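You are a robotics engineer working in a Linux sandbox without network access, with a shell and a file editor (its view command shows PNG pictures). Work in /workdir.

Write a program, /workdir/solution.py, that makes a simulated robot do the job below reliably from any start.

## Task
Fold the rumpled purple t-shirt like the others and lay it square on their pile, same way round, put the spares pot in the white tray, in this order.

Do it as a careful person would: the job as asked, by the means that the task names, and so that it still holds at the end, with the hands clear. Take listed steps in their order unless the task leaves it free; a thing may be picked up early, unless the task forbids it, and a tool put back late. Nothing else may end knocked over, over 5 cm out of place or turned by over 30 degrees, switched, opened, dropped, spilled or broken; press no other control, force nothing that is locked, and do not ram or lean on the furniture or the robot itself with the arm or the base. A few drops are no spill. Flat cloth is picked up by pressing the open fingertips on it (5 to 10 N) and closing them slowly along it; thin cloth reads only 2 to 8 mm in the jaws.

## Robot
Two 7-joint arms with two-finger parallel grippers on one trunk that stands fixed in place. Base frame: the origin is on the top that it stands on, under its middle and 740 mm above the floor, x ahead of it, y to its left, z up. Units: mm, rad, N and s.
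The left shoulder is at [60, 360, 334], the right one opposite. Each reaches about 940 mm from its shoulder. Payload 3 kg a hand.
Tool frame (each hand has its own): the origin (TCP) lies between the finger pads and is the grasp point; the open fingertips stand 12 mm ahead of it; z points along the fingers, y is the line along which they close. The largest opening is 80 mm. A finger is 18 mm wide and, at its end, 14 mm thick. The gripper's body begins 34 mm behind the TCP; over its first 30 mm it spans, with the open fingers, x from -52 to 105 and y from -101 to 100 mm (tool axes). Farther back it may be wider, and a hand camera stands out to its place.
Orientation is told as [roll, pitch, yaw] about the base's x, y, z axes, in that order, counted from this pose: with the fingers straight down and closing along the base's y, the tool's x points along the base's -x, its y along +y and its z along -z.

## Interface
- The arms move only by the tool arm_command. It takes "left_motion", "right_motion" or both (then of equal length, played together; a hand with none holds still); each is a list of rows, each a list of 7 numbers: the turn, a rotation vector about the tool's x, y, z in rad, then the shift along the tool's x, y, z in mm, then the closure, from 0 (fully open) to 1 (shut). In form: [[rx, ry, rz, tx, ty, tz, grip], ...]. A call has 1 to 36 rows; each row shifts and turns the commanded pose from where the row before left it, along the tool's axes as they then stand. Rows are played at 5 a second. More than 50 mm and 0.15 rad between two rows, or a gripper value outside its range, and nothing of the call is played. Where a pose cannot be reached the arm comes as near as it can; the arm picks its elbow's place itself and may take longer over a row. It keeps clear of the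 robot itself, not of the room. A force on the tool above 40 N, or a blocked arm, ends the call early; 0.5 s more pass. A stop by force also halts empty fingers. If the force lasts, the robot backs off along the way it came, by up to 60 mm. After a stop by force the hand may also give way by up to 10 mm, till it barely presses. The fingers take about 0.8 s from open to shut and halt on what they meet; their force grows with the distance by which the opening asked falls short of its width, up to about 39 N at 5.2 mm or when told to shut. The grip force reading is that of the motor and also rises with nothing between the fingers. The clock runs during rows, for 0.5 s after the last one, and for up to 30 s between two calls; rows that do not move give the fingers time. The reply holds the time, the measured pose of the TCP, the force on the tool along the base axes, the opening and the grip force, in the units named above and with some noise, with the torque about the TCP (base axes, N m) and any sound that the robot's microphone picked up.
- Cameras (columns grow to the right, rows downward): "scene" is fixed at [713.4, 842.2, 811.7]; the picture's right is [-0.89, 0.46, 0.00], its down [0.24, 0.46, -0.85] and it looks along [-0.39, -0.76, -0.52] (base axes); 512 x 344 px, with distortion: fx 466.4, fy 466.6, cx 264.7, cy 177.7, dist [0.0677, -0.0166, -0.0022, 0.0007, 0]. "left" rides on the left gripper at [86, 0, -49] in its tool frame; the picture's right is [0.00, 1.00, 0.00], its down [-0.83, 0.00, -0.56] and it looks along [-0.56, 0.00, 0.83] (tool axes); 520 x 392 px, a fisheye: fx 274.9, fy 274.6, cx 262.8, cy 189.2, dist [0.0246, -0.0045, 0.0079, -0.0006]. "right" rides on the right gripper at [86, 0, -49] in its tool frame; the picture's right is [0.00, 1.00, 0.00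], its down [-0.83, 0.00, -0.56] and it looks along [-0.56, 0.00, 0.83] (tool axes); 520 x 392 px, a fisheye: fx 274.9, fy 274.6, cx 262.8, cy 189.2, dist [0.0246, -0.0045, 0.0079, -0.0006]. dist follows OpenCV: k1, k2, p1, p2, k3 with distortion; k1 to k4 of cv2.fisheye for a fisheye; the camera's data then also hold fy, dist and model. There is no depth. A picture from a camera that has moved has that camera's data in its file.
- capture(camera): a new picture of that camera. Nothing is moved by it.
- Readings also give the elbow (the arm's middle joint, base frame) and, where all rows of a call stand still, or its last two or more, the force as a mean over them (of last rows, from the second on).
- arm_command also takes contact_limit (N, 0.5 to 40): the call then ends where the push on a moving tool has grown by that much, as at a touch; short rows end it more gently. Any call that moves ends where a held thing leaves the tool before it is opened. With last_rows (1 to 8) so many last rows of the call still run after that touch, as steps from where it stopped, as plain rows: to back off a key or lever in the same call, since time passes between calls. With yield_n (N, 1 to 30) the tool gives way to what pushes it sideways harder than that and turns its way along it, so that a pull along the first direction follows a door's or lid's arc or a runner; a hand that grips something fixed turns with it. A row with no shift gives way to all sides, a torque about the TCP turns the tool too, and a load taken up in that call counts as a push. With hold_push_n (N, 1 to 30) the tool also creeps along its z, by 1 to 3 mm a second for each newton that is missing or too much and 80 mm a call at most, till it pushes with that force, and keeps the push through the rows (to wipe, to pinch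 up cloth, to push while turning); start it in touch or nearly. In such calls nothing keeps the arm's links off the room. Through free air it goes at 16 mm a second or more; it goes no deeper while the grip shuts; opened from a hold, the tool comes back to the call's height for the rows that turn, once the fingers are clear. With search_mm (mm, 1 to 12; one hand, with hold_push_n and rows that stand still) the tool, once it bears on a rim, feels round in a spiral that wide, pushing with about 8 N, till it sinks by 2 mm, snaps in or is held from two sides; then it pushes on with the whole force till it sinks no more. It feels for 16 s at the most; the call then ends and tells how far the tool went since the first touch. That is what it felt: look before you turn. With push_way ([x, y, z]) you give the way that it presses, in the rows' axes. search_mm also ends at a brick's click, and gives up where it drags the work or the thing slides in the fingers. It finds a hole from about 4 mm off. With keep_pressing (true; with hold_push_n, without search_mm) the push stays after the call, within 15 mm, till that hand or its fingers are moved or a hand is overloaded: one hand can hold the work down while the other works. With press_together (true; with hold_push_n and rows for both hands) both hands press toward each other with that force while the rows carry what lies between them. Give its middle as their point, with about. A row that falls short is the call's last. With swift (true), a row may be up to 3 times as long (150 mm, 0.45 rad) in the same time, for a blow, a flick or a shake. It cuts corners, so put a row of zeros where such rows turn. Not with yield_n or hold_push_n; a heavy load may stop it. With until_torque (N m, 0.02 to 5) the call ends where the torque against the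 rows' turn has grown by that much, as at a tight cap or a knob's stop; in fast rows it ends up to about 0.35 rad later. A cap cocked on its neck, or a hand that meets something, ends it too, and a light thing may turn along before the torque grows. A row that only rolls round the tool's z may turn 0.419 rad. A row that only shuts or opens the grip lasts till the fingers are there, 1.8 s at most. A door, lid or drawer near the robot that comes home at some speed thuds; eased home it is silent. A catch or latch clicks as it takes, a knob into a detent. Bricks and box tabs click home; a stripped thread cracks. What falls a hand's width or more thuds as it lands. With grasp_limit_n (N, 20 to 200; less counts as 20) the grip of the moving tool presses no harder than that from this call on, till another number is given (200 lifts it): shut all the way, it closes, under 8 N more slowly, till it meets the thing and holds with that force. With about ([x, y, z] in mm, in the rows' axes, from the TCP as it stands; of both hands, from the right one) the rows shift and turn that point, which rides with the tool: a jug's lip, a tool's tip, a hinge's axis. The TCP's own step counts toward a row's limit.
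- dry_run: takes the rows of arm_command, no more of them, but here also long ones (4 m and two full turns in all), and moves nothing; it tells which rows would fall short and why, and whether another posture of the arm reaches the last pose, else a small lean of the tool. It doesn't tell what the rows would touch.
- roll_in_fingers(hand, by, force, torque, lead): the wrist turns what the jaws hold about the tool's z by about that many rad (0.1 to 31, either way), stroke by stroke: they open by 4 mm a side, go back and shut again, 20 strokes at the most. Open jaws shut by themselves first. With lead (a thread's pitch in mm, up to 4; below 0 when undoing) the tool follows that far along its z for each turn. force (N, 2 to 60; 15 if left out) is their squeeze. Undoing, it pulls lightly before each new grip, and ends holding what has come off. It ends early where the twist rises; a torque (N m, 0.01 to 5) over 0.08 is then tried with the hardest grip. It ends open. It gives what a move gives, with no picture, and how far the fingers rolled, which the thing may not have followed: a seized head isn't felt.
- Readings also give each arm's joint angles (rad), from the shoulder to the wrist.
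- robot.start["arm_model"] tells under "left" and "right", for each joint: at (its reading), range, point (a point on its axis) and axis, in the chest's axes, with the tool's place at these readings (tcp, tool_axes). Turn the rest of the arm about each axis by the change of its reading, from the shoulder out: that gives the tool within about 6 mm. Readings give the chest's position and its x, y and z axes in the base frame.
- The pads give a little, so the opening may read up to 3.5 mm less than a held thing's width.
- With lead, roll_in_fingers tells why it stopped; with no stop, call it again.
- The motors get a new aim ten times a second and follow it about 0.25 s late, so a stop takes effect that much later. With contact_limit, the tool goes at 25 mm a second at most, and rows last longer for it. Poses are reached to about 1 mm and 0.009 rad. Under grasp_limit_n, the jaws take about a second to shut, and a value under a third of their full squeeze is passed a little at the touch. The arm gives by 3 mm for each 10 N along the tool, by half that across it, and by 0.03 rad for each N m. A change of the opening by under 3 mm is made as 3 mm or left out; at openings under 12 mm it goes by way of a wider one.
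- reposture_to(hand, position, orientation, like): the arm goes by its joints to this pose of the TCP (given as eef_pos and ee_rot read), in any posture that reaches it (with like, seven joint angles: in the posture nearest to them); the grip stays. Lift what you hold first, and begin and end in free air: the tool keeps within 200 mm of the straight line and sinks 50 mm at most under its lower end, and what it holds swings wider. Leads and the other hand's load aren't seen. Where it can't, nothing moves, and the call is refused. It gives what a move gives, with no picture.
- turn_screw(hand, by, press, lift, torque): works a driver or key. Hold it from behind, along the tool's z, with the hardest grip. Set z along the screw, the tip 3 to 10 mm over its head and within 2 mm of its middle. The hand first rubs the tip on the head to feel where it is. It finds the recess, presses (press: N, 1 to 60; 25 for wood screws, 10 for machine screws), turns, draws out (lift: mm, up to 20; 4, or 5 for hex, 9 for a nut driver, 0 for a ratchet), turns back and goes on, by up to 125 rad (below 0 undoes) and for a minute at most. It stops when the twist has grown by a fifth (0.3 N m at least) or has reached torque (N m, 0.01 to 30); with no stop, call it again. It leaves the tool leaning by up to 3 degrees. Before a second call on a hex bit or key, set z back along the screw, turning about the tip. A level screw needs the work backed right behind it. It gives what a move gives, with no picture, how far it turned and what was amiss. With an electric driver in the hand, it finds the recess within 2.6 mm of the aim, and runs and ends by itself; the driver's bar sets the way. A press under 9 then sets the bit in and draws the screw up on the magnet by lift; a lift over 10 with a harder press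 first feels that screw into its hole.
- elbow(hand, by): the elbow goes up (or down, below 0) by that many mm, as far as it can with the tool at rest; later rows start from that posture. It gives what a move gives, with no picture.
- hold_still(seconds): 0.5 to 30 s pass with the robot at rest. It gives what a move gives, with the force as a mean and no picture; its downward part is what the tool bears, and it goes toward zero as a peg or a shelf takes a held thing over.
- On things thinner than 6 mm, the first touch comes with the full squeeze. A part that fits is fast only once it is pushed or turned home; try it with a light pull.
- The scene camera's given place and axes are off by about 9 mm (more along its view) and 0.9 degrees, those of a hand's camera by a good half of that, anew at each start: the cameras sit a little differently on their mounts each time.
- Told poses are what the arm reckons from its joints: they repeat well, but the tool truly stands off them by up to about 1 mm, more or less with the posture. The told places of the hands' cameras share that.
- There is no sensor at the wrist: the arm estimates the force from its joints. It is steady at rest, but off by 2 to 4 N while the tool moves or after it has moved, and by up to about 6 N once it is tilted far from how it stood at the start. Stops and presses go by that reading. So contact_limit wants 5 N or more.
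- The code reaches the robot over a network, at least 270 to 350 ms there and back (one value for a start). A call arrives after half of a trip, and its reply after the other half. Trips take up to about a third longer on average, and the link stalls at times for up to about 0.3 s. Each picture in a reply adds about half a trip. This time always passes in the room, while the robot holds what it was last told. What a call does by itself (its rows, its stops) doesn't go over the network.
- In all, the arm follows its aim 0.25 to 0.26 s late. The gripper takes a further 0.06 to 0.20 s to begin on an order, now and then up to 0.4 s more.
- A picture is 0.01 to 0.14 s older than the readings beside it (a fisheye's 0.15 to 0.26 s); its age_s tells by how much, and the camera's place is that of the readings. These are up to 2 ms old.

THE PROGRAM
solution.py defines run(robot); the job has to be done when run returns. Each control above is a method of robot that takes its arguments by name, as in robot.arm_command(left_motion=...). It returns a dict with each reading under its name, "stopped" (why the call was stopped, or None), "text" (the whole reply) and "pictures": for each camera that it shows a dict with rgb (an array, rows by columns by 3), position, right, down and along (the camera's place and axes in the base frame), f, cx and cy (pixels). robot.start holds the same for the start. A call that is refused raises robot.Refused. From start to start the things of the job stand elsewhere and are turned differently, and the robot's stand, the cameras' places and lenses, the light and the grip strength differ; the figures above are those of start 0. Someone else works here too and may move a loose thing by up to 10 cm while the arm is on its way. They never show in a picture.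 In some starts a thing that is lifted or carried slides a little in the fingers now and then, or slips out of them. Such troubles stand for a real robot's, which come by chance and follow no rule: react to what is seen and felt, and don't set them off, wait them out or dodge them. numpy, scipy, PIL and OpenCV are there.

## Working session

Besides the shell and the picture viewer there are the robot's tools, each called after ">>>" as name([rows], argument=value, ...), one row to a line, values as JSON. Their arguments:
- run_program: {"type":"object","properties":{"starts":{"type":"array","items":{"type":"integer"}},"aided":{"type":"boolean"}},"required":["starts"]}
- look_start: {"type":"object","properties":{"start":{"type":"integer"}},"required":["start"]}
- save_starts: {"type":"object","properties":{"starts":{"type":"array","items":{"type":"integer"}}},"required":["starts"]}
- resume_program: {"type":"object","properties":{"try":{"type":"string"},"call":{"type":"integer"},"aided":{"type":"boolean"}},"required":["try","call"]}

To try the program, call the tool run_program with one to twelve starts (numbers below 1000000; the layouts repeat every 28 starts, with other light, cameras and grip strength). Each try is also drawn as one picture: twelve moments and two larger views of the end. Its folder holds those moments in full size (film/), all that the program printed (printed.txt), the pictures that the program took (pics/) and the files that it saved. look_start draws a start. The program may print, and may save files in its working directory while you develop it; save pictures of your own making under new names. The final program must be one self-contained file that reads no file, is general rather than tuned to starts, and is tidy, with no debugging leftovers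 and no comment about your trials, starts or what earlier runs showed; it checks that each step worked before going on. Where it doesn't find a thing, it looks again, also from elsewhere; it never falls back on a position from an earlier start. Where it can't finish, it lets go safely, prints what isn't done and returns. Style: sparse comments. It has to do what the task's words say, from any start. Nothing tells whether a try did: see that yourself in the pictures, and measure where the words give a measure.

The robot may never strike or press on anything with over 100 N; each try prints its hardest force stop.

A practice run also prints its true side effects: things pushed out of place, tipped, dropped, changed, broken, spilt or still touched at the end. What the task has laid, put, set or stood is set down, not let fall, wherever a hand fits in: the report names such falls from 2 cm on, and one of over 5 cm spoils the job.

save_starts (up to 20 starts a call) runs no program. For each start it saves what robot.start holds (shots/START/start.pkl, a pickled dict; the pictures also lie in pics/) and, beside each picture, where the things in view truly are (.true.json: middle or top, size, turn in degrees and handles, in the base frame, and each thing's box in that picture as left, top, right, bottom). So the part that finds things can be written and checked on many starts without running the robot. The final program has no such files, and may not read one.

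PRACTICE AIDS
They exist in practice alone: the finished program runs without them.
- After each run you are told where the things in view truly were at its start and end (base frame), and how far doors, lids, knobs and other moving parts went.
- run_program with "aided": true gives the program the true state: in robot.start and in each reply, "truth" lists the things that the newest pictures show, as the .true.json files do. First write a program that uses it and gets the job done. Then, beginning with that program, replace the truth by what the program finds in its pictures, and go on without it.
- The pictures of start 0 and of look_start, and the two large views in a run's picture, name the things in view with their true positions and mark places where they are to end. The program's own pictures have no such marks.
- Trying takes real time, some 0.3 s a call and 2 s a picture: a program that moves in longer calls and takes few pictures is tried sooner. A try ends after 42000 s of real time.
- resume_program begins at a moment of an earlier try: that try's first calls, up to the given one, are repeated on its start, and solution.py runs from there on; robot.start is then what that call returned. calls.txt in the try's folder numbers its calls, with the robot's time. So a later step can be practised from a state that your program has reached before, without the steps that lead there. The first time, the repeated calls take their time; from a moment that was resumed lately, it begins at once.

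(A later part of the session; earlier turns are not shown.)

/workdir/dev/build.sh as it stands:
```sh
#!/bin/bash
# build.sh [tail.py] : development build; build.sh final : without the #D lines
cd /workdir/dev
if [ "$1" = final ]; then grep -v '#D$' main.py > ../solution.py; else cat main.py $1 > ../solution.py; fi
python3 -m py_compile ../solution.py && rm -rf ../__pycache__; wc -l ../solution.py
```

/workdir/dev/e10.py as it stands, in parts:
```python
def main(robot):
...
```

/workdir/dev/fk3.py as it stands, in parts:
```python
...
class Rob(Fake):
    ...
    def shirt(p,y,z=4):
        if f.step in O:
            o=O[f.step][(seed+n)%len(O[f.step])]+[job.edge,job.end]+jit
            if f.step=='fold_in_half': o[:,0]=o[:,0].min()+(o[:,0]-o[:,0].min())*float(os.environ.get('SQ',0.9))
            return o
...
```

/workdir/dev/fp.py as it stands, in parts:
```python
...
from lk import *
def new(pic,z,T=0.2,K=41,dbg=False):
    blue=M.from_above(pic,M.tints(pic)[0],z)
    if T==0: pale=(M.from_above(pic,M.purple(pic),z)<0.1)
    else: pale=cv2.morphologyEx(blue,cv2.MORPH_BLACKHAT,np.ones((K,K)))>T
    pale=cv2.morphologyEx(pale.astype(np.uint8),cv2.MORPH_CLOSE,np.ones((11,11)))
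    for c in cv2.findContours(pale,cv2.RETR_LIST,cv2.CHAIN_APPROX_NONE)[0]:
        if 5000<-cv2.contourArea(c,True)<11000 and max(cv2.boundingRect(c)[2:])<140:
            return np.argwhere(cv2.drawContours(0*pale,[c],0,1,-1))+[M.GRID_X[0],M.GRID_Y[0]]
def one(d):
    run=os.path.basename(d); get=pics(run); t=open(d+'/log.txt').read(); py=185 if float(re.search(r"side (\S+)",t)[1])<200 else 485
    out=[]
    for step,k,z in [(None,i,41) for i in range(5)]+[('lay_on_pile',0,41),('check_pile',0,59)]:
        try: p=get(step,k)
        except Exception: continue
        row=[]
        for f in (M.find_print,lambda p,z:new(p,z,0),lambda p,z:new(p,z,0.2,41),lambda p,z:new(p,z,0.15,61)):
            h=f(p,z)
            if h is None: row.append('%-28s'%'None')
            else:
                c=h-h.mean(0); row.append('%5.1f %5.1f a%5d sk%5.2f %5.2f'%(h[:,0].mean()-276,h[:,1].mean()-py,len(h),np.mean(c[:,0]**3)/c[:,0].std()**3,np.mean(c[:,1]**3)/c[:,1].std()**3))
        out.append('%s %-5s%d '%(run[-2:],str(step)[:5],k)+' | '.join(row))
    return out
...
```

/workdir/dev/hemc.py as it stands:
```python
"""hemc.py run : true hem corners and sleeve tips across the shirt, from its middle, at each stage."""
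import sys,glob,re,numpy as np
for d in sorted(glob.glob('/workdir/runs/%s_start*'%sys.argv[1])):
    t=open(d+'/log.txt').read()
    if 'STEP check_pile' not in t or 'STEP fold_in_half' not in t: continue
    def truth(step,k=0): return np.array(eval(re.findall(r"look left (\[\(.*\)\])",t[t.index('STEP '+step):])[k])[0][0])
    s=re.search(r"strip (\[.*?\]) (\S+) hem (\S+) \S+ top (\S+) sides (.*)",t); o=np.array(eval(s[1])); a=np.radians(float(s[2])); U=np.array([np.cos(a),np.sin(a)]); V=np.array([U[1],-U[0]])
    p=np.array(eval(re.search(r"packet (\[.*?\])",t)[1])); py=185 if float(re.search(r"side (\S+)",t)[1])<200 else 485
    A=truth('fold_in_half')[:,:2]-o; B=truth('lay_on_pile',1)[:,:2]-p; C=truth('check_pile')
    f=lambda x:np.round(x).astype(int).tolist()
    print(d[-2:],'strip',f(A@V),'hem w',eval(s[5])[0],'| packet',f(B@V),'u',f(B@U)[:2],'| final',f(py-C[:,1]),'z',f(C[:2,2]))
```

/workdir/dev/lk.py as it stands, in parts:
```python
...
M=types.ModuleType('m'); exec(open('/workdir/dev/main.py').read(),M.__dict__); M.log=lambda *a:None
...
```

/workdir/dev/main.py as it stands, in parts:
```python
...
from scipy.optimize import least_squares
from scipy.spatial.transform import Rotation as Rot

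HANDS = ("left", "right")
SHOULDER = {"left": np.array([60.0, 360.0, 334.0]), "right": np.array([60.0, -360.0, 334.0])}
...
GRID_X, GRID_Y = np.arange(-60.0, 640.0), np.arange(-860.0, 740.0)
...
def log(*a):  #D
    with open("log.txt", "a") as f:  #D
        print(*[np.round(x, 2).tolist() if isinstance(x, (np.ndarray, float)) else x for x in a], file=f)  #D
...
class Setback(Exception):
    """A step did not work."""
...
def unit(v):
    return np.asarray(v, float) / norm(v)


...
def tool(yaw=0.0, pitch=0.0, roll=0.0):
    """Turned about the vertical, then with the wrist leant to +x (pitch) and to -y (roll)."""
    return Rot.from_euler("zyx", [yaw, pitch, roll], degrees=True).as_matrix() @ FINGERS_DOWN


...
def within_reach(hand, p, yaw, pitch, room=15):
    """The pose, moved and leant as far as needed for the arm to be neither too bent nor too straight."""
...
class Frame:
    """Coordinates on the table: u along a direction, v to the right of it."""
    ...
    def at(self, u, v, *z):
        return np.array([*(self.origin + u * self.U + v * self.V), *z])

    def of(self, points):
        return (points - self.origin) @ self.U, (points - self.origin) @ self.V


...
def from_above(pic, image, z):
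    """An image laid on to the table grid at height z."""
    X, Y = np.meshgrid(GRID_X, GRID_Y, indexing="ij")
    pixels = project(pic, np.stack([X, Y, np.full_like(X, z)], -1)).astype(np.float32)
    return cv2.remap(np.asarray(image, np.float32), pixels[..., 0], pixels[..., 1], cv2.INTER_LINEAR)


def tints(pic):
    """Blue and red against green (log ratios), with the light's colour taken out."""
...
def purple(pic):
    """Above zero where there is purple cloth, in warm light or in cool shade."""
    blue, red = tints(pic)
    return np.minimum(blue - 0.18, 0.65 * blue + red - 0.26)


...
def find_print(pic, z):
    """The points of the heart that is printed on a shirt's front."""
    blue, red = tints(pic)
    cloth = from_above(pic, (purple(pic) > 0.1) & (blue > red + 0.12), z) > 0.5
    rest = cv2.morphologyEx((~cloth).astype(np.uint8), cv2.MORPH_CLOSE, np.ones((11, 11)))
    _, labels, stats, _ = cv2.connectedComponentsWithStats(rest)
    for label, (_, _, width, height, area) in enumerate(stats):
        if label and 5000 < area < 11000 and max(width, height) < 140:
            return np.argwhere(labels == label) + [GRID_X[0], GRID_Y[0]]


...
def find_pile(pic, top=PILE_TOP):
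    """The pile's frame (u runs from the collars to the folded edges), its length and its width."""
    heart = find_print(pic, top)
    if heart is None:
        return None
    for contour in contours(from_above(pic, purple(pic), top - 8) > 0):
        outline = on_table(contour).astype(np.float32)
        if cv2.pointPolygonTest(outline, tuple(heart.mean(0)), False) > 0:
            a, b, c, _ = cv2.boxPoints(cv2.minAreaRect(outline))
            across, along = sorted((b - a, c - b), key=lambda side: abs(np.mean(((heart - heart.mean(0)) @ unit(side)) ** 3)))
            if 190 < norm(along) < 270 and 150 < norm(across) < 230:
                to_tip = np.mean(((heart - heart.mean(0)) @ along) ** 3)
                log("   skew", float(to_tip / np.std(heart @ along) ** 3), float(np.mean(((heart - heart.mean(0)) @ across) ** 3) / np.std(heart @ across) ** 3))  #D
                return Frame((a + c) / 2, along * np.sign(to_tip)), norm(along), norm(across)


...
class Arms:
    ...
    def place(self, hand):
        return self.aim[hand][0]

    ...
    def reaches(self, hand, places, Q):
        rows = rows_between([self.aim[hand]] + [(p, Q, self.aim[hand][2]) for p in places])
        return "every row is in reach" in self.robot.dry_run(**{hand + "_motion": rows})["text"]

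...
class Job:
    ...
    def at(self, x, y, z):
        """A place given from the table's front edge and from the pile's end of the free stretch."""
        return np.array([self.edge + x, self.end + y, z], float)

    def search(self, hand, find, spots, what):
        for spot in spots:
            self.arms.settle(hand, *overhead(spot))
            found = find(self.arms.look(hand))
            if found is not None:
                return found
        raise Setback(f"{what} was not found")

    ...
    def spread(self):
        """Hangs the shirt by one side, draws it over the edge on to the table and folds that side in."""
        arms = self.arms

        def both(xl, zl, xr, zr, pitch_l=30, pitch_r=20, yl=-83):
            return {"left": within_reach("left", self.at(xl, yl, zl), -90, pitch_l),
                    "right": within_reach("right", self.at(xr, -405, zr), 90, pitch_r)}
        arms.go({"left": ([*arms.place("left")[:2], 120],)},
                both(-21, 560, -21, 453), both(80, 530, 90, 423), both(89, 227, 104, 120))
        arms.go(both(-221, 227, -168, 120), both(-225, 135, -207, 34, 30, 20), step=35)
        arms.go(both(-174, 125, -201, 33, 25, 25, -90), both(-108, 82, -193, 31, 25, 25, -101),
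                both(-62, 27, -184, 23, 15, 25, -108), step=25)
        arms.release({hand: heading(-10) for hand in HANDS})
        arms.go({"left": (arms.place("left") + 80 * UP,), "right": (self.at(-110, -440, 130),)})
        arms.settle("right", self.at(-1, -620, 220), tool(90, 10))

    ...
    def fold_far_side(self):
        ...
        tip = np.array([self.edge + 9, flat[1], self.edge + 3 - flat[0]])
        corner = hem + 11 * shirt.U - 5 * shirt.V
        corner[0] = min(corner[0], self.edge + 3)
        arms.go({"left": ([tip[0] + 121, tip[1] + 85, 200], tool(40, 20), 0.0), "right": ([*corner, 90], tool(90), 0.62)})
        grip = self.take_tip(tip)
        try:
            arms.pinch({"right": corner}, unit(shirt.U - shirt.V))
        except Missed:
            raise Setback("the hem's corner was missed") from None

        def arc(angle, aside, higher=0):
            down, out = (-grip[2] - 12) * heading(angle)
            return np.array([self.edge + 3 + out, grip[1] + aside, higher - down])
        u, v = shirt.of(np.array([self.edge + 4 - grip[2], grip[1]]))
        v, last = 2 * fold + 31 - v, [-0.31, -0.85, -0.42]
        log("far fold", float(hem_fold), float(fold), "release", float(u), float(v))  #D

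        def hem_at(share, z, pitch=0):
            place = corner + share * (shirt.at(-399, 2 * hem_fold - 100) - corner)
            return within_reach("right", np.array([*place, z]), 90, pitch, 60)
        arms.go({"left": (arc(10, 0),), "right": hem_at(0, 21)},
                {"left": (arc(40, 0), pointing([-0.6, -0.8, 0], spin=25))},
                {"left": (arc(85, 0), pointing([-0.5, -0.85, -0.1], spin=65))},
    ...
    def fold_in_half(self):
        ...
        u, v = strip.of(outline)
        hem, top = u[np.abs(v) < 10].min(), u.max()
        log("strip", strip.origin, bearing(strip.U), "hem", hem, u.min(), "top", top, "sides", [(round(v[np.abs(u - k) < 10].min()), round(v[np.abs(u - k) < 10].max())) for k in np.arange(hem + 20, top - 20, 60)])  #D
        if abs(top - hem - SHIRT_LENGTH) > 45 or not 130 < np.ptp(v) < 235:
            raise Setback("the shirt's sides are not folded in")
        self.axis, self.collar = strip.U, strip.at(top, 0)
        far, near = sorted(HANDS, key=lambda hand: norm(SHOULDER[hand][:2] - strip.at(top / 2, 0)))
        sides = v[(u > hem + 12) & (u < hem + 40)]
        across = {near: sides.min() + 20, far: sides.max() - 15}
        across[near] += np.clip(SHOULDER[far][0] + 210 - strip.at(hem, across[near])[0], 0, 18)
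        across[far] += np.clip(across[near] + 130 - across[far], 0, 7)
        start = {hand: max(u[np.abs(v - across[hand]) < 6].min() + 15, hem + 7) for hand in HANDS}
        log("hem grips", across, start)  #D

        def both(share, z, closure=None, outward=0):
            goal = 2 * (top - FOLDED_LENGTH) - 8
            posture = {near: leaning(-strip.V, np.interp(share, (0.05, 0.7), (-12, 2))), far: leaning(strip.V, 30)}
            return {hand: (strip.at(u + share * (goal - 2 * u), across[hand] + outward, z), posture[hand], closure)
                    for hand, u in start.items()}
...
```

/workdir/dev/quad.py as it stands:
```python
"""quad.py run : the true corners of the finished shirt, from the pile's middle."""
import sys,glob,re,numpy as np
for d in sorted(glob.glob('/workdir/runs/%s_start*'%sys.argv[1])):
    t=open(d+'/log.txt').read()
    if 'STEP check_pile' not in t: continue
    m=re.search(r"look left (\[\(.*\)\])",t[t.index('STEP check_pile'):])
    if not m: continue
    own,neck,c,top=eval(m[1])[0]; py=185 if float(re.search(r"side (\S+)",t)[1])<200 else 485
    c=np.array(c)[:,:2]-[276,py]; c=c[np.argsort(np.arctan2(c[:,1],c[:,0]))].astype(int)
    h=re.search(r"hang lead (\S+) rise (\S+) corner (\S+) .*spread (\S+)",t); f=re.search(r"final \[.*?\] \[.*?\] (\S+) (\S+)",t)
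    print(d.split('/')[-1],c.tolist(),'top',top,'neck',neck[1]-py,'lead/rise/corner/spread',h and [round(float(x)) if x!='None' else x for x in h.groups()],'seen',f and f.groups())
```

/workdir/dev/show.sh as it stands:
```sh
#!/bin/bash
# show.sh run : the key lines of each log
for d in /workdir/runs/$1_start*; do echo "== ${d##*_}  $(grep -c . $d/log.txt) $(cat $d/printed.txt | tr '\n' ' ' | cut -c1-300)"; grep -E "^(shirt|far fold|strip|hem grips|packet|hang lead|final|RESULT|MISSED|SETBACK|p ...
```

```bash
cd /workdir/dev; python3 - <<'EOF'
s=open('fp.py').read()
a=s.index('def new'); b=s.index('def one')
s=s[:a]+'''def new(pic,z,T=0.2,K=41,dbg=False):
    blue,red=M.tints(pic)
    warm=cv2.morphologyEx(M.from_above(pic,blue-red,z),cv2.MORPH_BLACKHAT,np.ones((K,K)))>T
    pale=warm|(M.from_above(pic,M.purple(pic),z)<0.1)
    rest=cv2.morphologyEx(pale.astype(np.uint8),cv2.MORPH_CLOSE,np.ones((11,11)))
    if dbg: return rest
    _, labels, stats, _ = cv2.connectedComponentsWithStats(rest)
    for label, (_, _, width, height, area) in enumerate(stats):
        if label and 5000 < area < 11000 and max(width, height) < 140:
            return np.argwhere(labels == label) + [M.GRID_X[0], M.GRID_Y[0]]
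'''+s[b:]
s=s.replace("lambda p,z:new(p,z,0),lambda p,z:new(p,z,0.2,41),lambda p,z:new(p,z,0.15,61))","lambda p,z:new(p,z,0.1,41),lambda p,z:new(p,z,0.13,61),lambda p,z:new(p,z,0.1,61))")
open('fp.py','w').write(s)
EOF
python3 fp.py > /tmp/fp.txt; grep -E "^(74|68|80|83|62)" /tmp/fp.txt; grep -c None\ \ \  /tmp/fp.txt; grep "None    " /tmp/fp.txt
```

```text
62 None 0  17.0  -5.3 a 8153 sk 0.33  0.02 |  17.8  -5.7 a 8084 sk 0.36  0.03 |  17.2  -5.3 a 8170 sk 0.35  0.01 |  16.9  -4.7 a 8555 sk 0.36  0.01
62 None 1  16.4  -3.7 a 8320 sk 0.34  0.00 |  16.9  -3.8 a 8344 sk 0.37 -0.00 |  16.6  -3.8 a 8318 sk 0.35 -0.00 |  16.4  -3.6 a 8598 sk 0.36 -0.01
62 None 2  17.3  -3.6 a 8294 sk 0.34 -0.02 |  17.8  -3.6 a 8384 sk 0.37 -0.03 |  17.8  -3.7 a 8381 sk 0.36 -0.03 |  17.3  -3.7 a 8757 sk 0.36 -0.03
62 None 3  16.6  -3.6 a 8205 sk 0.33 -0.02 |  16.6  -3.7 a 8369 sk 0.35 -0.02 |  16.5  -3.7 a 8310 sk 0.34 -0.02 |  16.2  -3.6 a 8632 sk 0.34 -0.02
62 None 4  16.8  -3.5 a 8231 sk 0.33 -0.02 |  17.2  -3.7 a 8356 sk 0.36 -0.01 |  17.2  -3.7 a 8304 sk 0.35 -0.01 |  16.9  -3.6 a 8634 sk 0.35 -0.01
62 lay_o0  16.5  -3.4 a 8248 sk 0.33 -0.02 |  16.8  -3.7 a 8396 sk 0.36 -0.02 |  16.7  -3.5 a 8322 sk 0.35 -0.02 |  16.4  -3.4 a 8664 sk 0.35 -0.01
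62 check0  -7.3  -0.7 a 8795 sk 0.31 -0.03 |  -7.2  -0.7 a 8855 sk 0.32 -0.02 |  -7.2  -0.7 a 8805 sk 0.31 -0.03 |  -7.2  -0.8 a 8934 sk 0.32 -0.02
74 None 0  19.8  -4.5 a 5899 sk 0.16  0.06 |  17.1  -6.4 a 8134 sk 0.34  0.02 |  16.4  -6.0 a 8210 sk 0.33 -0.00 |  16.1  -5.5 a 8574 sk 0.33 -0.01
74 None 1  17.0  -4.5 a 8228 sk 0.35 -0.00 |  17.3  -4.5 a 8230 sk 0.35  0.00 |  17.2  -4.6 a 8217 sk 0.35 -0.00 |  16.7  -5.1 a 8481 sk 0.35 -0.01
74 None 2  17.5  -4.0 a 8451 sk 0.34 -0.03 |  18.5  -3.2 a 8330 sk 0.37 -0.03 |  18.3  -3.2 a 8281 sk 0.35 -0.03 |  18.2  -3.6 a 8507 sk 0.37 -0.02
74 None 3 None                         |  16.5  -3.2 a 8295 sk 0.32 -0.01 |  16.5  -3.3 a 8217 sk 0.32 -0.02 |  16.1  -3.6 a 8493 sk 0.31 -0.01
74 None 4 None                         |  16.9  -3.2 a 8273 sk 0.36 -0.02 |  16.7  -3.4 a 8234 sk 0.34 -0.03 |  16.3  -3.4 a 8522 sk 0.35 -0.02
74 lay_o0 None                         |  17.1  -3.4 a 8266 sk 0.35 -0.01 |  16.9  -3.5 a 8239 sk 0.33 -0.02 |  16.6  -3.7 a 8484 sk 0.34 -0.02
74 check0 None                         | -17.2 -15.4 a 8981 sk 0.34 -0.06 | -17.3 -15.6 a 8946 sk 0.33 -0.06 | -17.3 -15.5 a 9009 sk 0.34 -0.05
80 None 0  16.5  -4.3 a 7979 sk 0.32 -0.02 |  16.9  -4.4 a 8096 sk 0.37 -0.02 |  16.5  -4.3 a 8169 sk 0.35 -0.03 |  16.2  -4.2 a 8533 sk 0.35 -0.03
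80 None 1  17.8  -5.3 a 7862 sk 0.33 -0.01 |  18.4  -5.2 a 8010 sk 0.38  0.01 |  18.0  -5.1 a 8000 sk 0.36 -0.01 |  17.7  -5.1 a 8382 sk 0.37 -0.01
80 None 2  16.9  -4.2 a 7967 sk 0.34 -0.03 |  17.1  -4.3 a 8137 sk 0.37 -0.04 |  16.9  -4.1 a 8139 sk 0.36 -0.04 |  16.4  -4.2 a 8491 sk 0.36 -0.04
80 None 3  16.7  -4.4 a 7895 sk 0.33 -0.02 |  16.7  -4.7 a 8099 sk 0.35 -0.02 |  16.7  -4.4 a 8084 sk 0.34 -0.02 |  16.4  -4.2 a 8439 sk 0.35 -0.03
80 None 4  16.7  -4.6 a 7916 sk 0.33 -0.02 |  16.8  -4.8 a 8089 sk 0.35 -0.02 |  16.7  -4.5 a 8093 sk 0.34 -0.02 |  16.4  -4.4 a 8449 sk 0.35 -0.03
80 lay_o0  16.6  -4.9 a 7949 sk 0.32 -0.02 |  17.0  -4.9 a 8087 sk 0.36 -0.01 |  16.5  -4.5 a 8108 sk 0.34 -0.03 |  16.3  -4.5 a 8458 sk 0.34 -0.02
80 check0  -9.8   4.5 a 8539 sk 0.33 -0.07 |  -9.7   4.6 a 8575 sk 0.34 -0.06 |  -9.7   4.5 a 8520 sk 0.34 -0.06 |  -9.8   4.5 a 8677 sk 0.34 -0.06
83 None 0  15.7  -4.8 a 8234 sk 0.33  0.02 |  16.2  -4.7 a 8261 sk 0.36  0.03 |  16.1  -4.6 a 8239 sk 0.34  0.02 |  15.5  -4.3 a 8637 sk 0.35  0.01
83 None 1  15.8  -2.7 a 8415 sk 0.34  0.00 |  16.2  -2.8 a 8463 sk 0.37  0.00 |  16.0  -2.8 a 8424 sk 0.35 -0.00 |  16.1  -2.8 a 8662 sk 0.36 -0.01
83 None 2  17.0  -2.6 a 8370 sk 0.34 -0.03 |  17.6  -2.6 a 8428 sk 0.37 -0.03 |  17.3  -2.3 a 8448 sk 0.36 -0.03 |  16.9  -2.1 a 8780 sk 0.36 -0.04
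83 None 3  16.4  -3.5 a 8230 sk 0.33 -0.02 |  16.6  -3.2 a 8457 sk 0.35 -0.02 |  16.5  -2.9 a 8456 sk 0.35 -0.02 |  16.2  -2.9 a 8812 sk 0.34 -0.02
83 None 4  16.0  -3.3 a 8272 sk 0.33 -0.02 |  16.1  -3.5 a 8400 sk 0.35 -0.02 |  16.1  -3.3 a 8441 sk 0.35 -0.03 |  15.7  -3.2 a 8788 sk 0.35 -0.02
83 lay_o0  16.1  -3.8 a 8286 sk 0.33 -0.03 |  16.4  -4.1 a 8484 sk 0.35 -0.02 |  16.2  -3.7 a 8482 sk 0.34 -0.03 |  16.0  -3.6 a 8818 sk 0.34 -0.03
83 check0 -21.9  -8.6 a 8226 sk 0.31 -0.01 | -21.8  -8.4 a 8234 sk 0.30 -0.02 | -21.8  -8.5 a 8199 sk 0.30 -0.01 | -21.8  -8.3 a 8357 sk 0.31 -0.02
68 None 0  16.5  -1.7 a 8121 sk 0.32  0.02 |  16.9  -1.7 a 8143 sk 0.32  0.02 |  16.7  -1.5 a 8126 sk 0.32  0.01 |  16.6  -1.4 a 8380 sk 0.31  0.02
68 None 1  16.1  -1.0 a 8538 sk 0.33 -0.01 |  16.9  -1.4 a 8531 sk 0.37 -0.01 |  16.7  -1.4 a 8515 sk 0.35 -0.01 |  16.5  -1.1 a 8757 sk 0.36 -0.03
68 None 2  16.7  -1.6 a 8607 sk 0.33 -0.03 |  17.3  -1.8 a 8703 sk 0.36 -0.03 |  17.2  -1.8 a 8623 sk 0.35 -0.03 |  16.8  -2.3 a 8951 sk 0.36 -0.02
68 None 3  15.7  -3.1 a 9109 sk 0.30 -0.02 |  16.4  -2.4 a 8660 sk 0.33 -0.02 |  16.3  -2.3 a 8619 sk 0.33 -0.02 |  16.0  -2.5 a 8839 sk 0.32 -0.03
68 None 4  15.4  -3.3 a 8780 sk 0.31 -0.02 |  16.0  -2.4 a 8643 sk 0.35 -0.01 |  15.9  -2.3 a 8588 sk 0.33 -0.02 |  15.7  -2.6 a 8868 sk 0.34  0.00
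68 lay_o0  15.7  -3.1 a 8755 sk 0.30 -0.01 |  16.6  -2.2 a 8636 sk 0.35 -0.01 |  16.4  -2.1 a 8588 sk 0.33 -0.01 |  16.2  -2.5 a 8876 sk 0.34  0.00
68 check0 -12.7  -0.6 a 9461 sk 0.29  0.04 | -12.4   0.2 a 9297 sk 0.29  0.04 | -12.4   0.2 a 9294 sk 0.29  0.04 | -12.3   0.2 a 9358 sk 0.30  0.05
4
74 None 3 None                         |  16.5  -3.2 a 8295 sk 0.32 -0.01 |  16.5  -3.3 a 8217 sk 0.32 -0.02 |  16.1  -3.6 a 8493 sk 0.31 -0.01
74 None 4 None                         |  16.9  -3.2 a 8273 sk 0.36 -0.02 |  16.7  -3.4 a 8234 sk 0.34 -0.03 |  16.3  -3.4 a 8522 sk 0.35 -0.02
74 lay_o0 None                         |  17.1  -3.4 a 8266 sk 0.35 -0.01 |  16.9  -3.5 a 8239 sk 0.33 -0.02 |  16.6  -3.7 a 8484 sk 0.34 -0.02
74 check0 None                         | -17.2 -15.4 a 8981 sk 0.34 -0.06 | -17.3 -15.6 a 8946 sk 0.33 -0.06 | -17.3 -15.5 a 9009 sk 0.34 -0.05
```

```bash
cd /workdir/dev; python3 - <<'EOF'
s=open('main.py').read()
old='''    cloth = from_above(pic, (purple(pic) > 0.1) & (blue > red + 0.12), z) > 0.5
    rest = cv2.morphologyEx((~cloth).astype(np.uint8), cv2.MORPH_CLOSE, np.ones((11, 11)))
'''
new='''    less_blue = cv2.morphologyEx(from_above(pic, blue - red, z), cv2.MORPH_BLACKHAT, np.ones((61, 61)))
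    rest = (less_blue > 0.12) | (from_above(pic, purple(pic), z) < 0.1)
    rest = cv2.morphologyEx(rest.astype(np.uint8), cv2.MORPH_CLOSE, np.ones((11, 11)))
'''
assert old in s; open('main.py','w').write(s.replace(old,new))
EOF
W=230 ./show.sh 057 | grep -E "^(==|far fold|strip|hem grips|   EMPTY|shirt)"; python3 hemc.py 057; python3 quad.py 057
```

```text
== start62  183 
shirt neck [362.8, 365.7] hem [467.0, -65.0] diag 443.1 axis 84.7 near v [-88, -91, -87, -81, -73, -83, -84]
far fold 62.1 77.9 release -107.4 -49.5
strip [329.2, -0.9] 84.5 hem -46.6 -59.9 top 370.3 sides [(-83, 84), (-86, 86), (-83, 86), (-79, 84), (-72, 84), (-82, 83), (-83, 83)]
hem grips {'right': (-55.1), 'left': (74.8)} {'left': (-36.3), 'right': (-39.6)}
== start67  183 
shirt neck [372.8, 370.7] hem [479.0, -67.0] diag 450.4 axis 84.8 near v [-88, -92, -89, -85, -78, -83, -80]
far fold 61.1 78.9 release -109.9 -49.7
strip [336.6, -0.7] 84.6 hem -43.5 -59.8 top 376.2 sides [(-79, 78), (-82, 82), (-80, 82), (-79, 82), (-74, 82), (-84, 83), (-77, 85)]
hem grips {'right': (-59.6), 'left': (70.3)} {'left': (-34.0), 'right': (-36.5)}
== start70  183 
shirt neck [374.9, 70.8] hem [464.0, -374.0] diag 453.6 axis 82.5 near v [-86, -86, -84, -80, -78, -88, -92]
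far fold 65.9 72.0 release -104.4 -59.1
strip [326.3, -305.3] 84.0 hem -42.6 -59.8 top 380.4 sides [(-80, 78), (-81, 82), (-78, 86), (-74, 86), (-69, 89), (-87, 87), (-82, 87)]
hem grips {'left': (-52.2), 'right': (70.8)} {'left': (-35.6), 'right': (-32.5)}
== start72  183 
shirt neck [376.8, 375.2] hem [478.0, -61.0] diag 447.8 axis 84.2 near v [-85, -88, -90, -87, -84, -89, -90]
far fold 66.3 71.2 release -111.9 -64.8
strip [344.3, 4.0] 87.3 hem -51.5 -59.7 top 372.3 sides [(-77, 78), (-81, 81), (-84, 82), (-81, 84), (-74, 84), (-86, 84), (-77, 86)]
hem grips {'right': (-58.8), 'left': (70.4)} {'left': (-42.0), 'right': (-35.8)}
== start74  193 Not done: folding the shirt on to the pile, because the finished pile was not found. 
shirt neck [377.8, 360.3] hem [477.0, -71.0] diag 442.5 axis 84.1 near v [-100, -97, -93, -86, -82, -90, -89]
far fold 53.6 71.2 release -106.5 -63.5
strip [332.1, -1.4] 84.6 hem -45.1 -60.0 top 366.6 sides [(-82, 81), (-80, 82), (-78, 84), (-72, 84), (-69, 86), (-87, 85), (-75, 87)]
hem grips {'right': (-58.2), 'left': (71.7)} {'left': (-38.1), 'right': (-38.1)}
== start76  211 
shirt neck [361.8, 373.1] hem [481.0, -60.0] diag 449.2 axis 86.5 near v [-89, -92, -87, -83, -75, -82, -82]
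   EMPTY ['right']
far fold 60.7 79.5 release -109.4 -45.1
strip [343.2, -5.1] 87.0 hem -43.3 -60.0 top 380.1 sides [(-68, 72), (-75, 77), (-77, 82), (-77, 85), (-73, 83), (-83, 82), (-80, 83)]
hem grips {'right': (-49.1), 'left': (64.2)} {'left': (-28.6), 'right': (-36.3)}
   EMPTY ['left', 'right']
== start78  183 
shirt neck [371.8, 66.3] hem [472.0, -370.0] diag 447.7 axis 84.1 near v [-82, -91, -89, -85, -76, -84, -88]
far fold 62.9 76.3 release -110.8 -50.8
strip [331.5, -301.3] 84.0 hem -48.4 -59.9 top 372.7 sides [(-74, 82), (-84, 84), (-83, 83), (-80, 83), (-73, 82), (-81, 82), (-84, 84)]
hem grips {'left': (-56.8), 'right': (73.1)} {'left': (-34.3), 'right': (-37.4)}
== start79  202 
shirt neck [371.9, 373.2] hem [464.0, -63.0] diag 445.8 axis 83.1 near v [-85, -89, -85, -80, -77, -84, -84]
far fold 63.8 77.6 release -107.4 -47.9
strip [328.1, 2.3] 83.5 hem -41.6 -60.1 top 375.1 sides [(-81, 84), (-84, 85), (-82, 84), (-79, 83), (-76, 82), (-83, 82), (-82, 85)]
hem grips {'right': (-53.8), 'left': (76.1)} {'left': (-34.5), 'right': (-34.6)}
== start80  183 
shirt neck [350.8, 61.9] hem [444.0, -366.0] diag 437.9 axis 83.4 near v [-78, -77, -75, -68, -60, -73, -79]
far fold 73.0 82.0 release -105.1 -43.5
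strip [320.4, -300.5] 84.2 hem -46.9 -60.0 top 365.7 sides [(-81, 80), (-81, 81), (-79, 82), (-74, 81), (-69, 81), (-79, 81), (-83, 81)]
hem grips {'left': (-46.0), 'right': (72.9)} {'left': (-39.9), 'right': (-37.6)}
== start81  183 
shirt neck [371.9, 369.4] hem [463.0, -69.0] diag 447.8 axis 82.9 near v [-78, -88, -88, -87, -80, -81, -76]
far fold 68.9 80.5 release -110.2 -41.1
strip [334.8, 5.2] 84.1 hem -55.3 -59.7 top 367.7 sides [(-74, 83), (-86, 85), (-89, 85), (-88, 83), (-81, 82), (-83, 83), (-77, 83)]
hem grips {'right': (-55.6), 'left': (74.3)} {'left': (-41.6), 'right': (-39.6)}
== start82  188 
shirt neck [357.8, 382.7] hem [476.0, -34.0] diag 433.1 axis 87.0 near v [-81, -81, -77, -71, -70, -77, -73]
far fold 71.0 82.0 release -91.2 -46.0
strip [343.0, 6.5] 87.7 hem -39.9 -59.5 top 379.6 sides [(-76, 77), (-77, 77), (-75, 82), (-71, 83), (-69, 83), (-81, 81), (-71, 81)]
hem grips {'right': (-56.0), 'left': (69.1)} {'left': (-20.9), 'right': (-32.9)}
== start83  189 
shirt neck [374.8, 356.8] hem [475.0, -61.0] diag 429.6 axis 84.6 near v [-112, -105, -99, -89, -77, -95, -99]
far fold 41.1 64.8 release -115.4 -66.7
strip [315.9, -2.6] 82.4 hem -42.5 -59.8 top 368.0 sides [(-87, 83), (-80, 87), (-75, 89), (-67, 90), (-65, 88), (-86, 86), (-78, 86)]
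hem grips {'right': (-48.1), 'left': (75.5)} {'left': (-31.4), 'right': (-35.5)}
62 strip [18, -32, 70, -72] hem w (-83, 84) | packet [15, -44, 66, -80] u [204, 209] | final [48, -70, 64, -50] z [44, 52]
67 strip [26, -31, 68, -74] hem w (-79, 78) | packet [-3, -45, 56, -90] u [207, 220] | final [23, -42, 56, -63] z [44, 56]
70 strip [21, -32, 71, -78] hem w (-80, 78) | packet [4, -31, 63, -89] u [201, 217] | final [17, -41, 64, -73] z [46, 43]
72 strip [34, -44, 51, -77] hem w (-77, 78) | packet [22, -63, 45, -85] u [198, 194] | final [70, -64, 50, -61] z [59, 60]
74 strip [22, -26, 70, -76] hem w (-82, 81) | packet [8, -31, 61, -89] u [193, 205] | final [30, -35, 73, -61] z [52, 46]
76 strip [39, -18, 66, -74] hem w (-68, 72) | packet [58, -8, 65, -77] u [188, 227] | final [61, -49, 53, -51] z [53, 47]
78 strip [10, -35, 65, -73] hem w (-74, 82) | packet [12, -29, 62, -83] u [208, 215] | final [46, -23, 51, -54] z [59, 61]
79 strip [19, -41, 63, -74] hem w (-81, 84) | packet [9, -57, 54, -88] u [205, 203] | final [44, -55, 48, -61] z [43, 52]
80 strip [28, -34, 61, -68] hem w (-81, 80) | packet [21, -22, 63, -72] u [206, 206] | final [62, -41, 62, -34] z [47, 43]
81 strip [27, -27, 58, -64] hem w (-74, 83) | packet [13, -46, 58, -71] u [194, 205] | final [60, -38, 55, -45] z [45, 59]
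82 strip [19, -40, 64, -75] hem w (-76, 77) | packet [-12, -39, 61, -83] u [194, 216] | final [57, -53, 59, -20] z [44, 43]
83 strip [8, -32, 63, -76] hem w (-87, 83) | packet [8, -39, 64, -79] u [190, 197] | final [47, -54, 56, -27] z [43, 46]
057_start62 [[-108, -93], [95, -79], [99, 77], [-101, 86]] top 78.0 neck -3.0 lead/rise/corner/spread [11, 3, 83, 61] seen ('227.54', '204.83')
057_start67 [[-98, -84], [95, -74], [97, 79], [-111, 70]] top 81.0 neck 16.0 lead/rise/corner/spread [-3, -1, 94, 57] seen ('219.93', '187.44')
057_start70 [[-109, -76], [102, -67], [98, 79], [-91, 82]] top 87.0 neck 5.0 lead/rise/corner/spread [6, 7, 72, 58] seen ('225.15', '188.43')
057_start72 [[-106, -92], [90, -78], [101, 81], [-105, 85]] top 81.0 neck -3.0 lead/rise/corner/spread [-4, 2, 83, 59] seen ('227.06', '198.19')
057_start74 [[-120, -88], [96, -76], [99, 73], [-107, 67]] top 79.0 neck -21.0 lead/rise/corner/spread [5, 0, 85, 57] seen None
057_start76 [[-108, -86], [88, -78], [90, 81], [-98, 90]] top 83.0 neck 13.0 lead/rise/corner/spread [13, 0, 88, 57] seen ('228.47', '194.58')
057_start78 [[-103, -81], [94, -76], [101, 82], [-81, 100]] top 80.0 neck 17.0 lead/rise/corner/spread [5, 3, 81, 59] seen ('217.12', '195.18')
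057_start79 [[-109, -85], [93, -75], [94, 83], [-106, 94]] top 80.0 neck 6.0 lead/rise/corner/spread [7, -4, 99, 58] seen ('223.65', '190.09')
057_start80 [[-108, -96], [96, -80], [95, 75], [-104, 90]] top 81.0 neck 2.0 lead/rise/corner/spread [4, 3, 79, 57] seen ('224.0', '188.0')
057_start81 [[-103, -87], [99, -78], [99, 90], [-100, 91]] top 81.0 neck 12.0 lead/rise/corner/spread [5, 3, 85, 62] seen ('223.0', '194.0')
057_start82 [[-101, -95], [92, -76], [96, 74], [-118, 74]] top 83.0 neck 21.0 lead/rise/corner/spread [9, 0, 87, 57] seen ('224.32', '192.27')
057_start83 [[-106, -102], [94, -72], [96, 76], [-106, 84]] top 85.0 neck -13.0 lead/rise/corner/spread [12, 5, 75, 57] seen ('225.57', '204.97')
```

```bash
cd /workdir/dev; python3 fin.py 057
```

```text
(no output)
```

View /tmp/m.png

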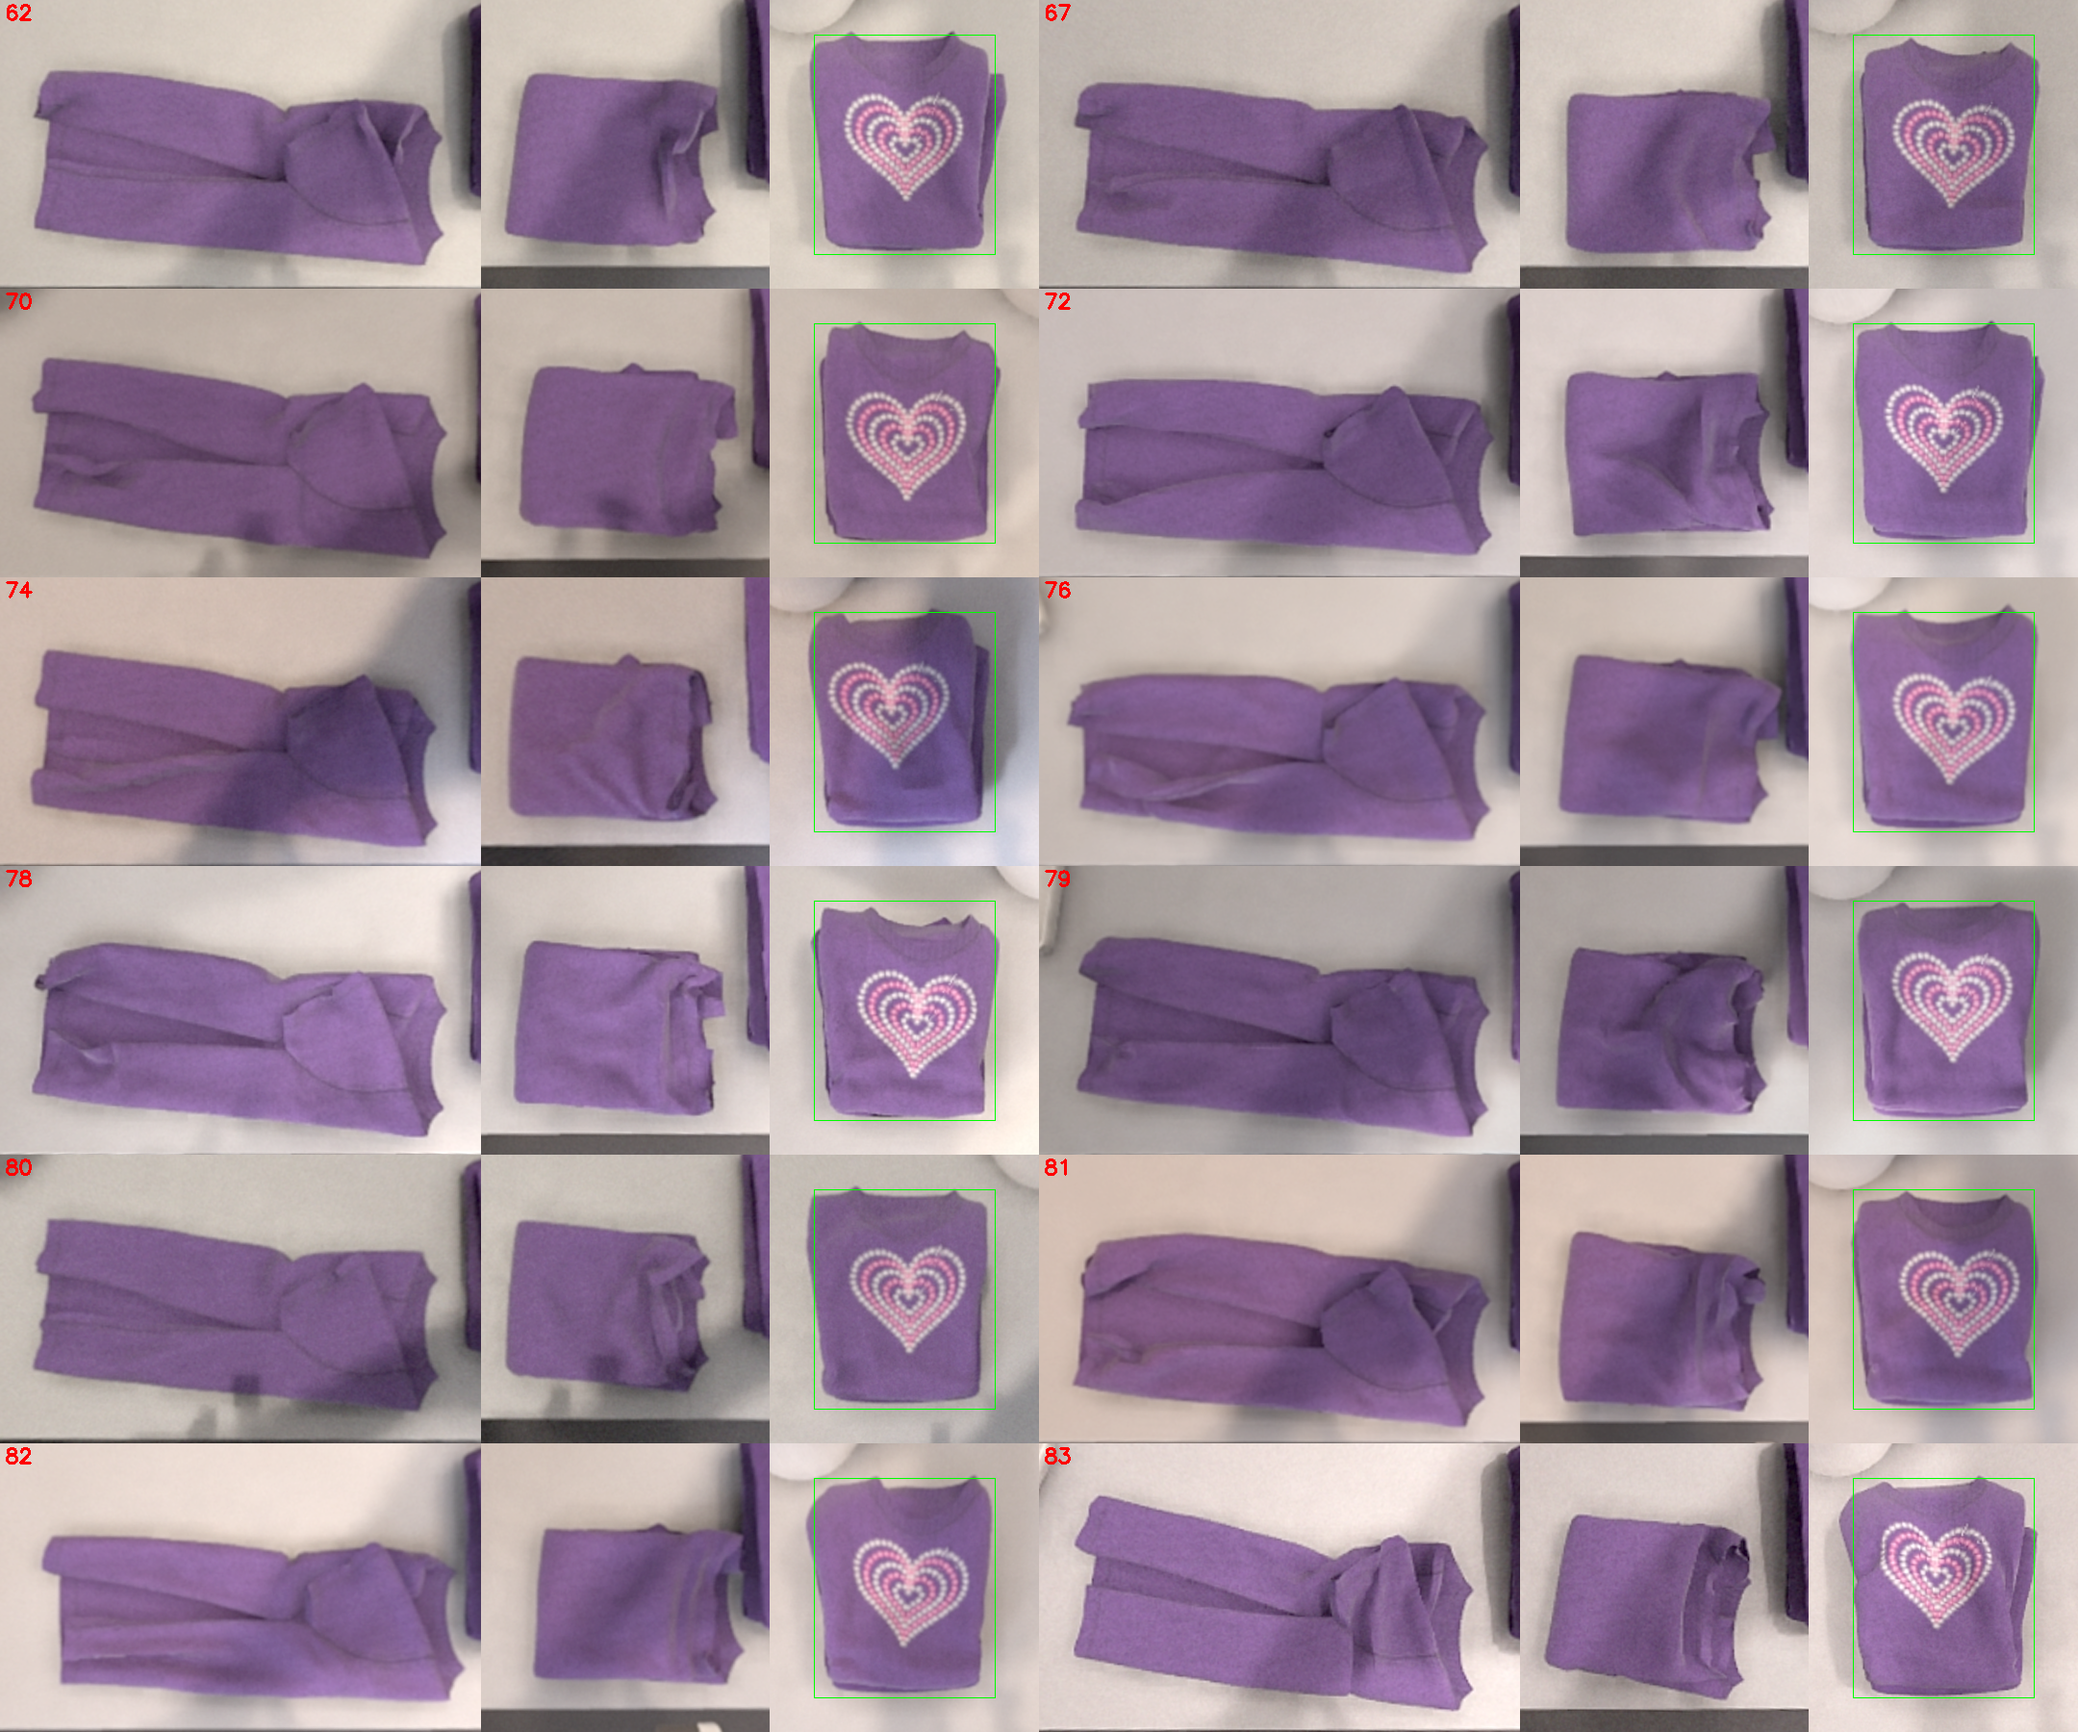

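```bash
cd /workdir/dev; python3 - <<'EOF'
s=open('main.py').read()
def rep(o,n):
    global s
    assert s.count(o)==1,(s.count(o),o); s=s.replace(o,n)
rep("across = {near: sides.min() + 20, far: sides.max() - 15}",
    "across = {near: sides.min() + np.interp(np.ptp(sides), (146, 154), (12, 20)), far: sides.max() - 15}")
rep('''            raise Setback("the hem's corner was missed") from None
''','''            raise Setback("the hem's corner was missed") from None
        corner = arms.place("right")[:2]
        goal = shirt.at(-399, 2 * hem_fold + 35 - shirt.of(corner)[1])
''')
rep('''            place = corner + share * (shirt.at(-399, 2 * hem_fold - 100) - corner)
            return within_reach("right", np.array([*place, z]), 90, pitch, 60)
''','''            return within_reach("right", np.array([*(corner + share * (goal - corner)), z]), 90, pitch, 60)
''')
rep("2 * fold + 31 - v","2 * fold + 23 - v")
rep("both(-108, 82, -193, 31, 25, 25, -101)","both(-108, 82, -190, 31, 25, 25, -101)")
rep("both(-62, 27, -184, 23, 15, 25, -108)","both(-62, 27, -179, 23, 15, 25, -108)")
rep('''            across, along = sorted((b - a, c - b), key=lambda side: abs(np.mean(((heart - heart.mean(0)) @ unit(side)) ** 3)))
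            if 190 < norm(along) < 270 and 150 < norm(across) < 230:
                to_tip = np.mean(((heart - heart.mean(0)) @ along) ** 3)
                log("   skew", float(to_tip / np.std(heart @ along) ** 3), float(np.mean(((heart - heart.mean(0)) @ across) ** 3) / np.std(heart @ across) ** 3))  #D
                return Frame((a + c) / 2, along * np.sign(to_tip)), norm(along), norm(across)
''','''            across, along = sorted((b - a, c - b), key=lambda side: abs(skew(heart @ side)))
            if 190 < norm(along) < 270 and 150 < norm(across) < 230:
                log("   skew", float(skew(heart @ along)), float(skew(heart @ across)))  #D
                return Frame((a + c) / 2, along * np.sign(skew(heart @ along))), norm(along), norm(across)
''')
rep('''from scipy.spatial.transform import Rotation as Rot
''','''from scipy.spatial.transform import Rotation as Rot
from scipy.stats import skew
''')
rep('''    """The pile's frame (u runs from the collars to the folded edges), its length and its width."""''',
    '''    """The pile's frame (u runs from the collars to the heart's tip), its length and its width."""''')
open('main.py','w').write(s)
EOF
grep -v '#D$' main.py | awk 'length>120{print NR": "length": "$0}'; python3 -m pyflakes main.py 2>/dev/null; python3 - <<'EOF'
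import re
s='\n'.join(l for l in open('/workdir/dev/main.py').read().split('\n') if not l.endswith('#D'))
for w in sorted(set(re.findall(r'\b[A-Za-z_][A-Za-z_0-9]+\b',s))):
    if len(re.findall(r'\b'+w+r'\b',s))==1 and re.search(r'(def |^|, )'+w+r'(\(| =|,.* =)',s,re.M): print('once',w)
EOF
```

```text
771: 122:         arms.go({"left": ([tip[0] + 121, tip[1] + 85, 200], tool(40, 20), 0.0), "right": ([*corner, 90], tool(90), 0.62)})
943: 121:             Q = next((Q for Q in choices if arms.reaches("right", [grip - 110 * Q[:, 2], grip, nearer], Q)), choices[16])
once tuple
```

```bash
cd /workdir/dev; python3 - <<'EOF'
s=open('main.py').read()
def rep(o,n):
    global s
    assert s.count(o)==1,(s.count(o),o); s=s.replace(o,n)
rep('''tool(40, 20), 0.0), "right": ([*corner, 90], tool(90), 0.62)})''','''tool(40, 20), 0.0),
                 "right": ([*corner, 90], tool(90), 0.62)})''')
rep('''            Q = next((Q for Q in choices if arms.reaches("right", [grip - 110 * Q[:, 2], grip, nearer], Q)), choices[16])
''','''            reachable = (Q for Q in choices if arms.reaches("right", [grip - 110 * Q[:, 2], grip, nearer], Q))
            Q = next(reachable, choices[16])
''')
open('main.py','w').write(s)
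EOF
cp main.py main_058.py; ./build.sh; time python3 fk3.py 0 4 2>&1 | tail -30
```

```text
1082 ../solution.py
A survey r:side=18(s0 c1)
A lay_diagonal l:back=14(s0 c17)
A fold_in_half l:table:cam=4(s0 c45) arms:box-J=27(s0 c46)
A lay_on_pile arms:B2-B=29(s0 c60)
B hang arms:B-S1=50(s4 c10)
B lay_diagonal arms:box-B=41(s4 c18)
B take_sleeve arms:h0-B=25(s4 c19)
B fold_far_side l:pile:cam=-3(s4 c37)
B fold_in_half arms:W-B=27(s4 c46)
B lay_on_pile arms:B-B=39(s4 c60)
real	0m6.050s
user	0m10.410s
sys	0m0.202s
```

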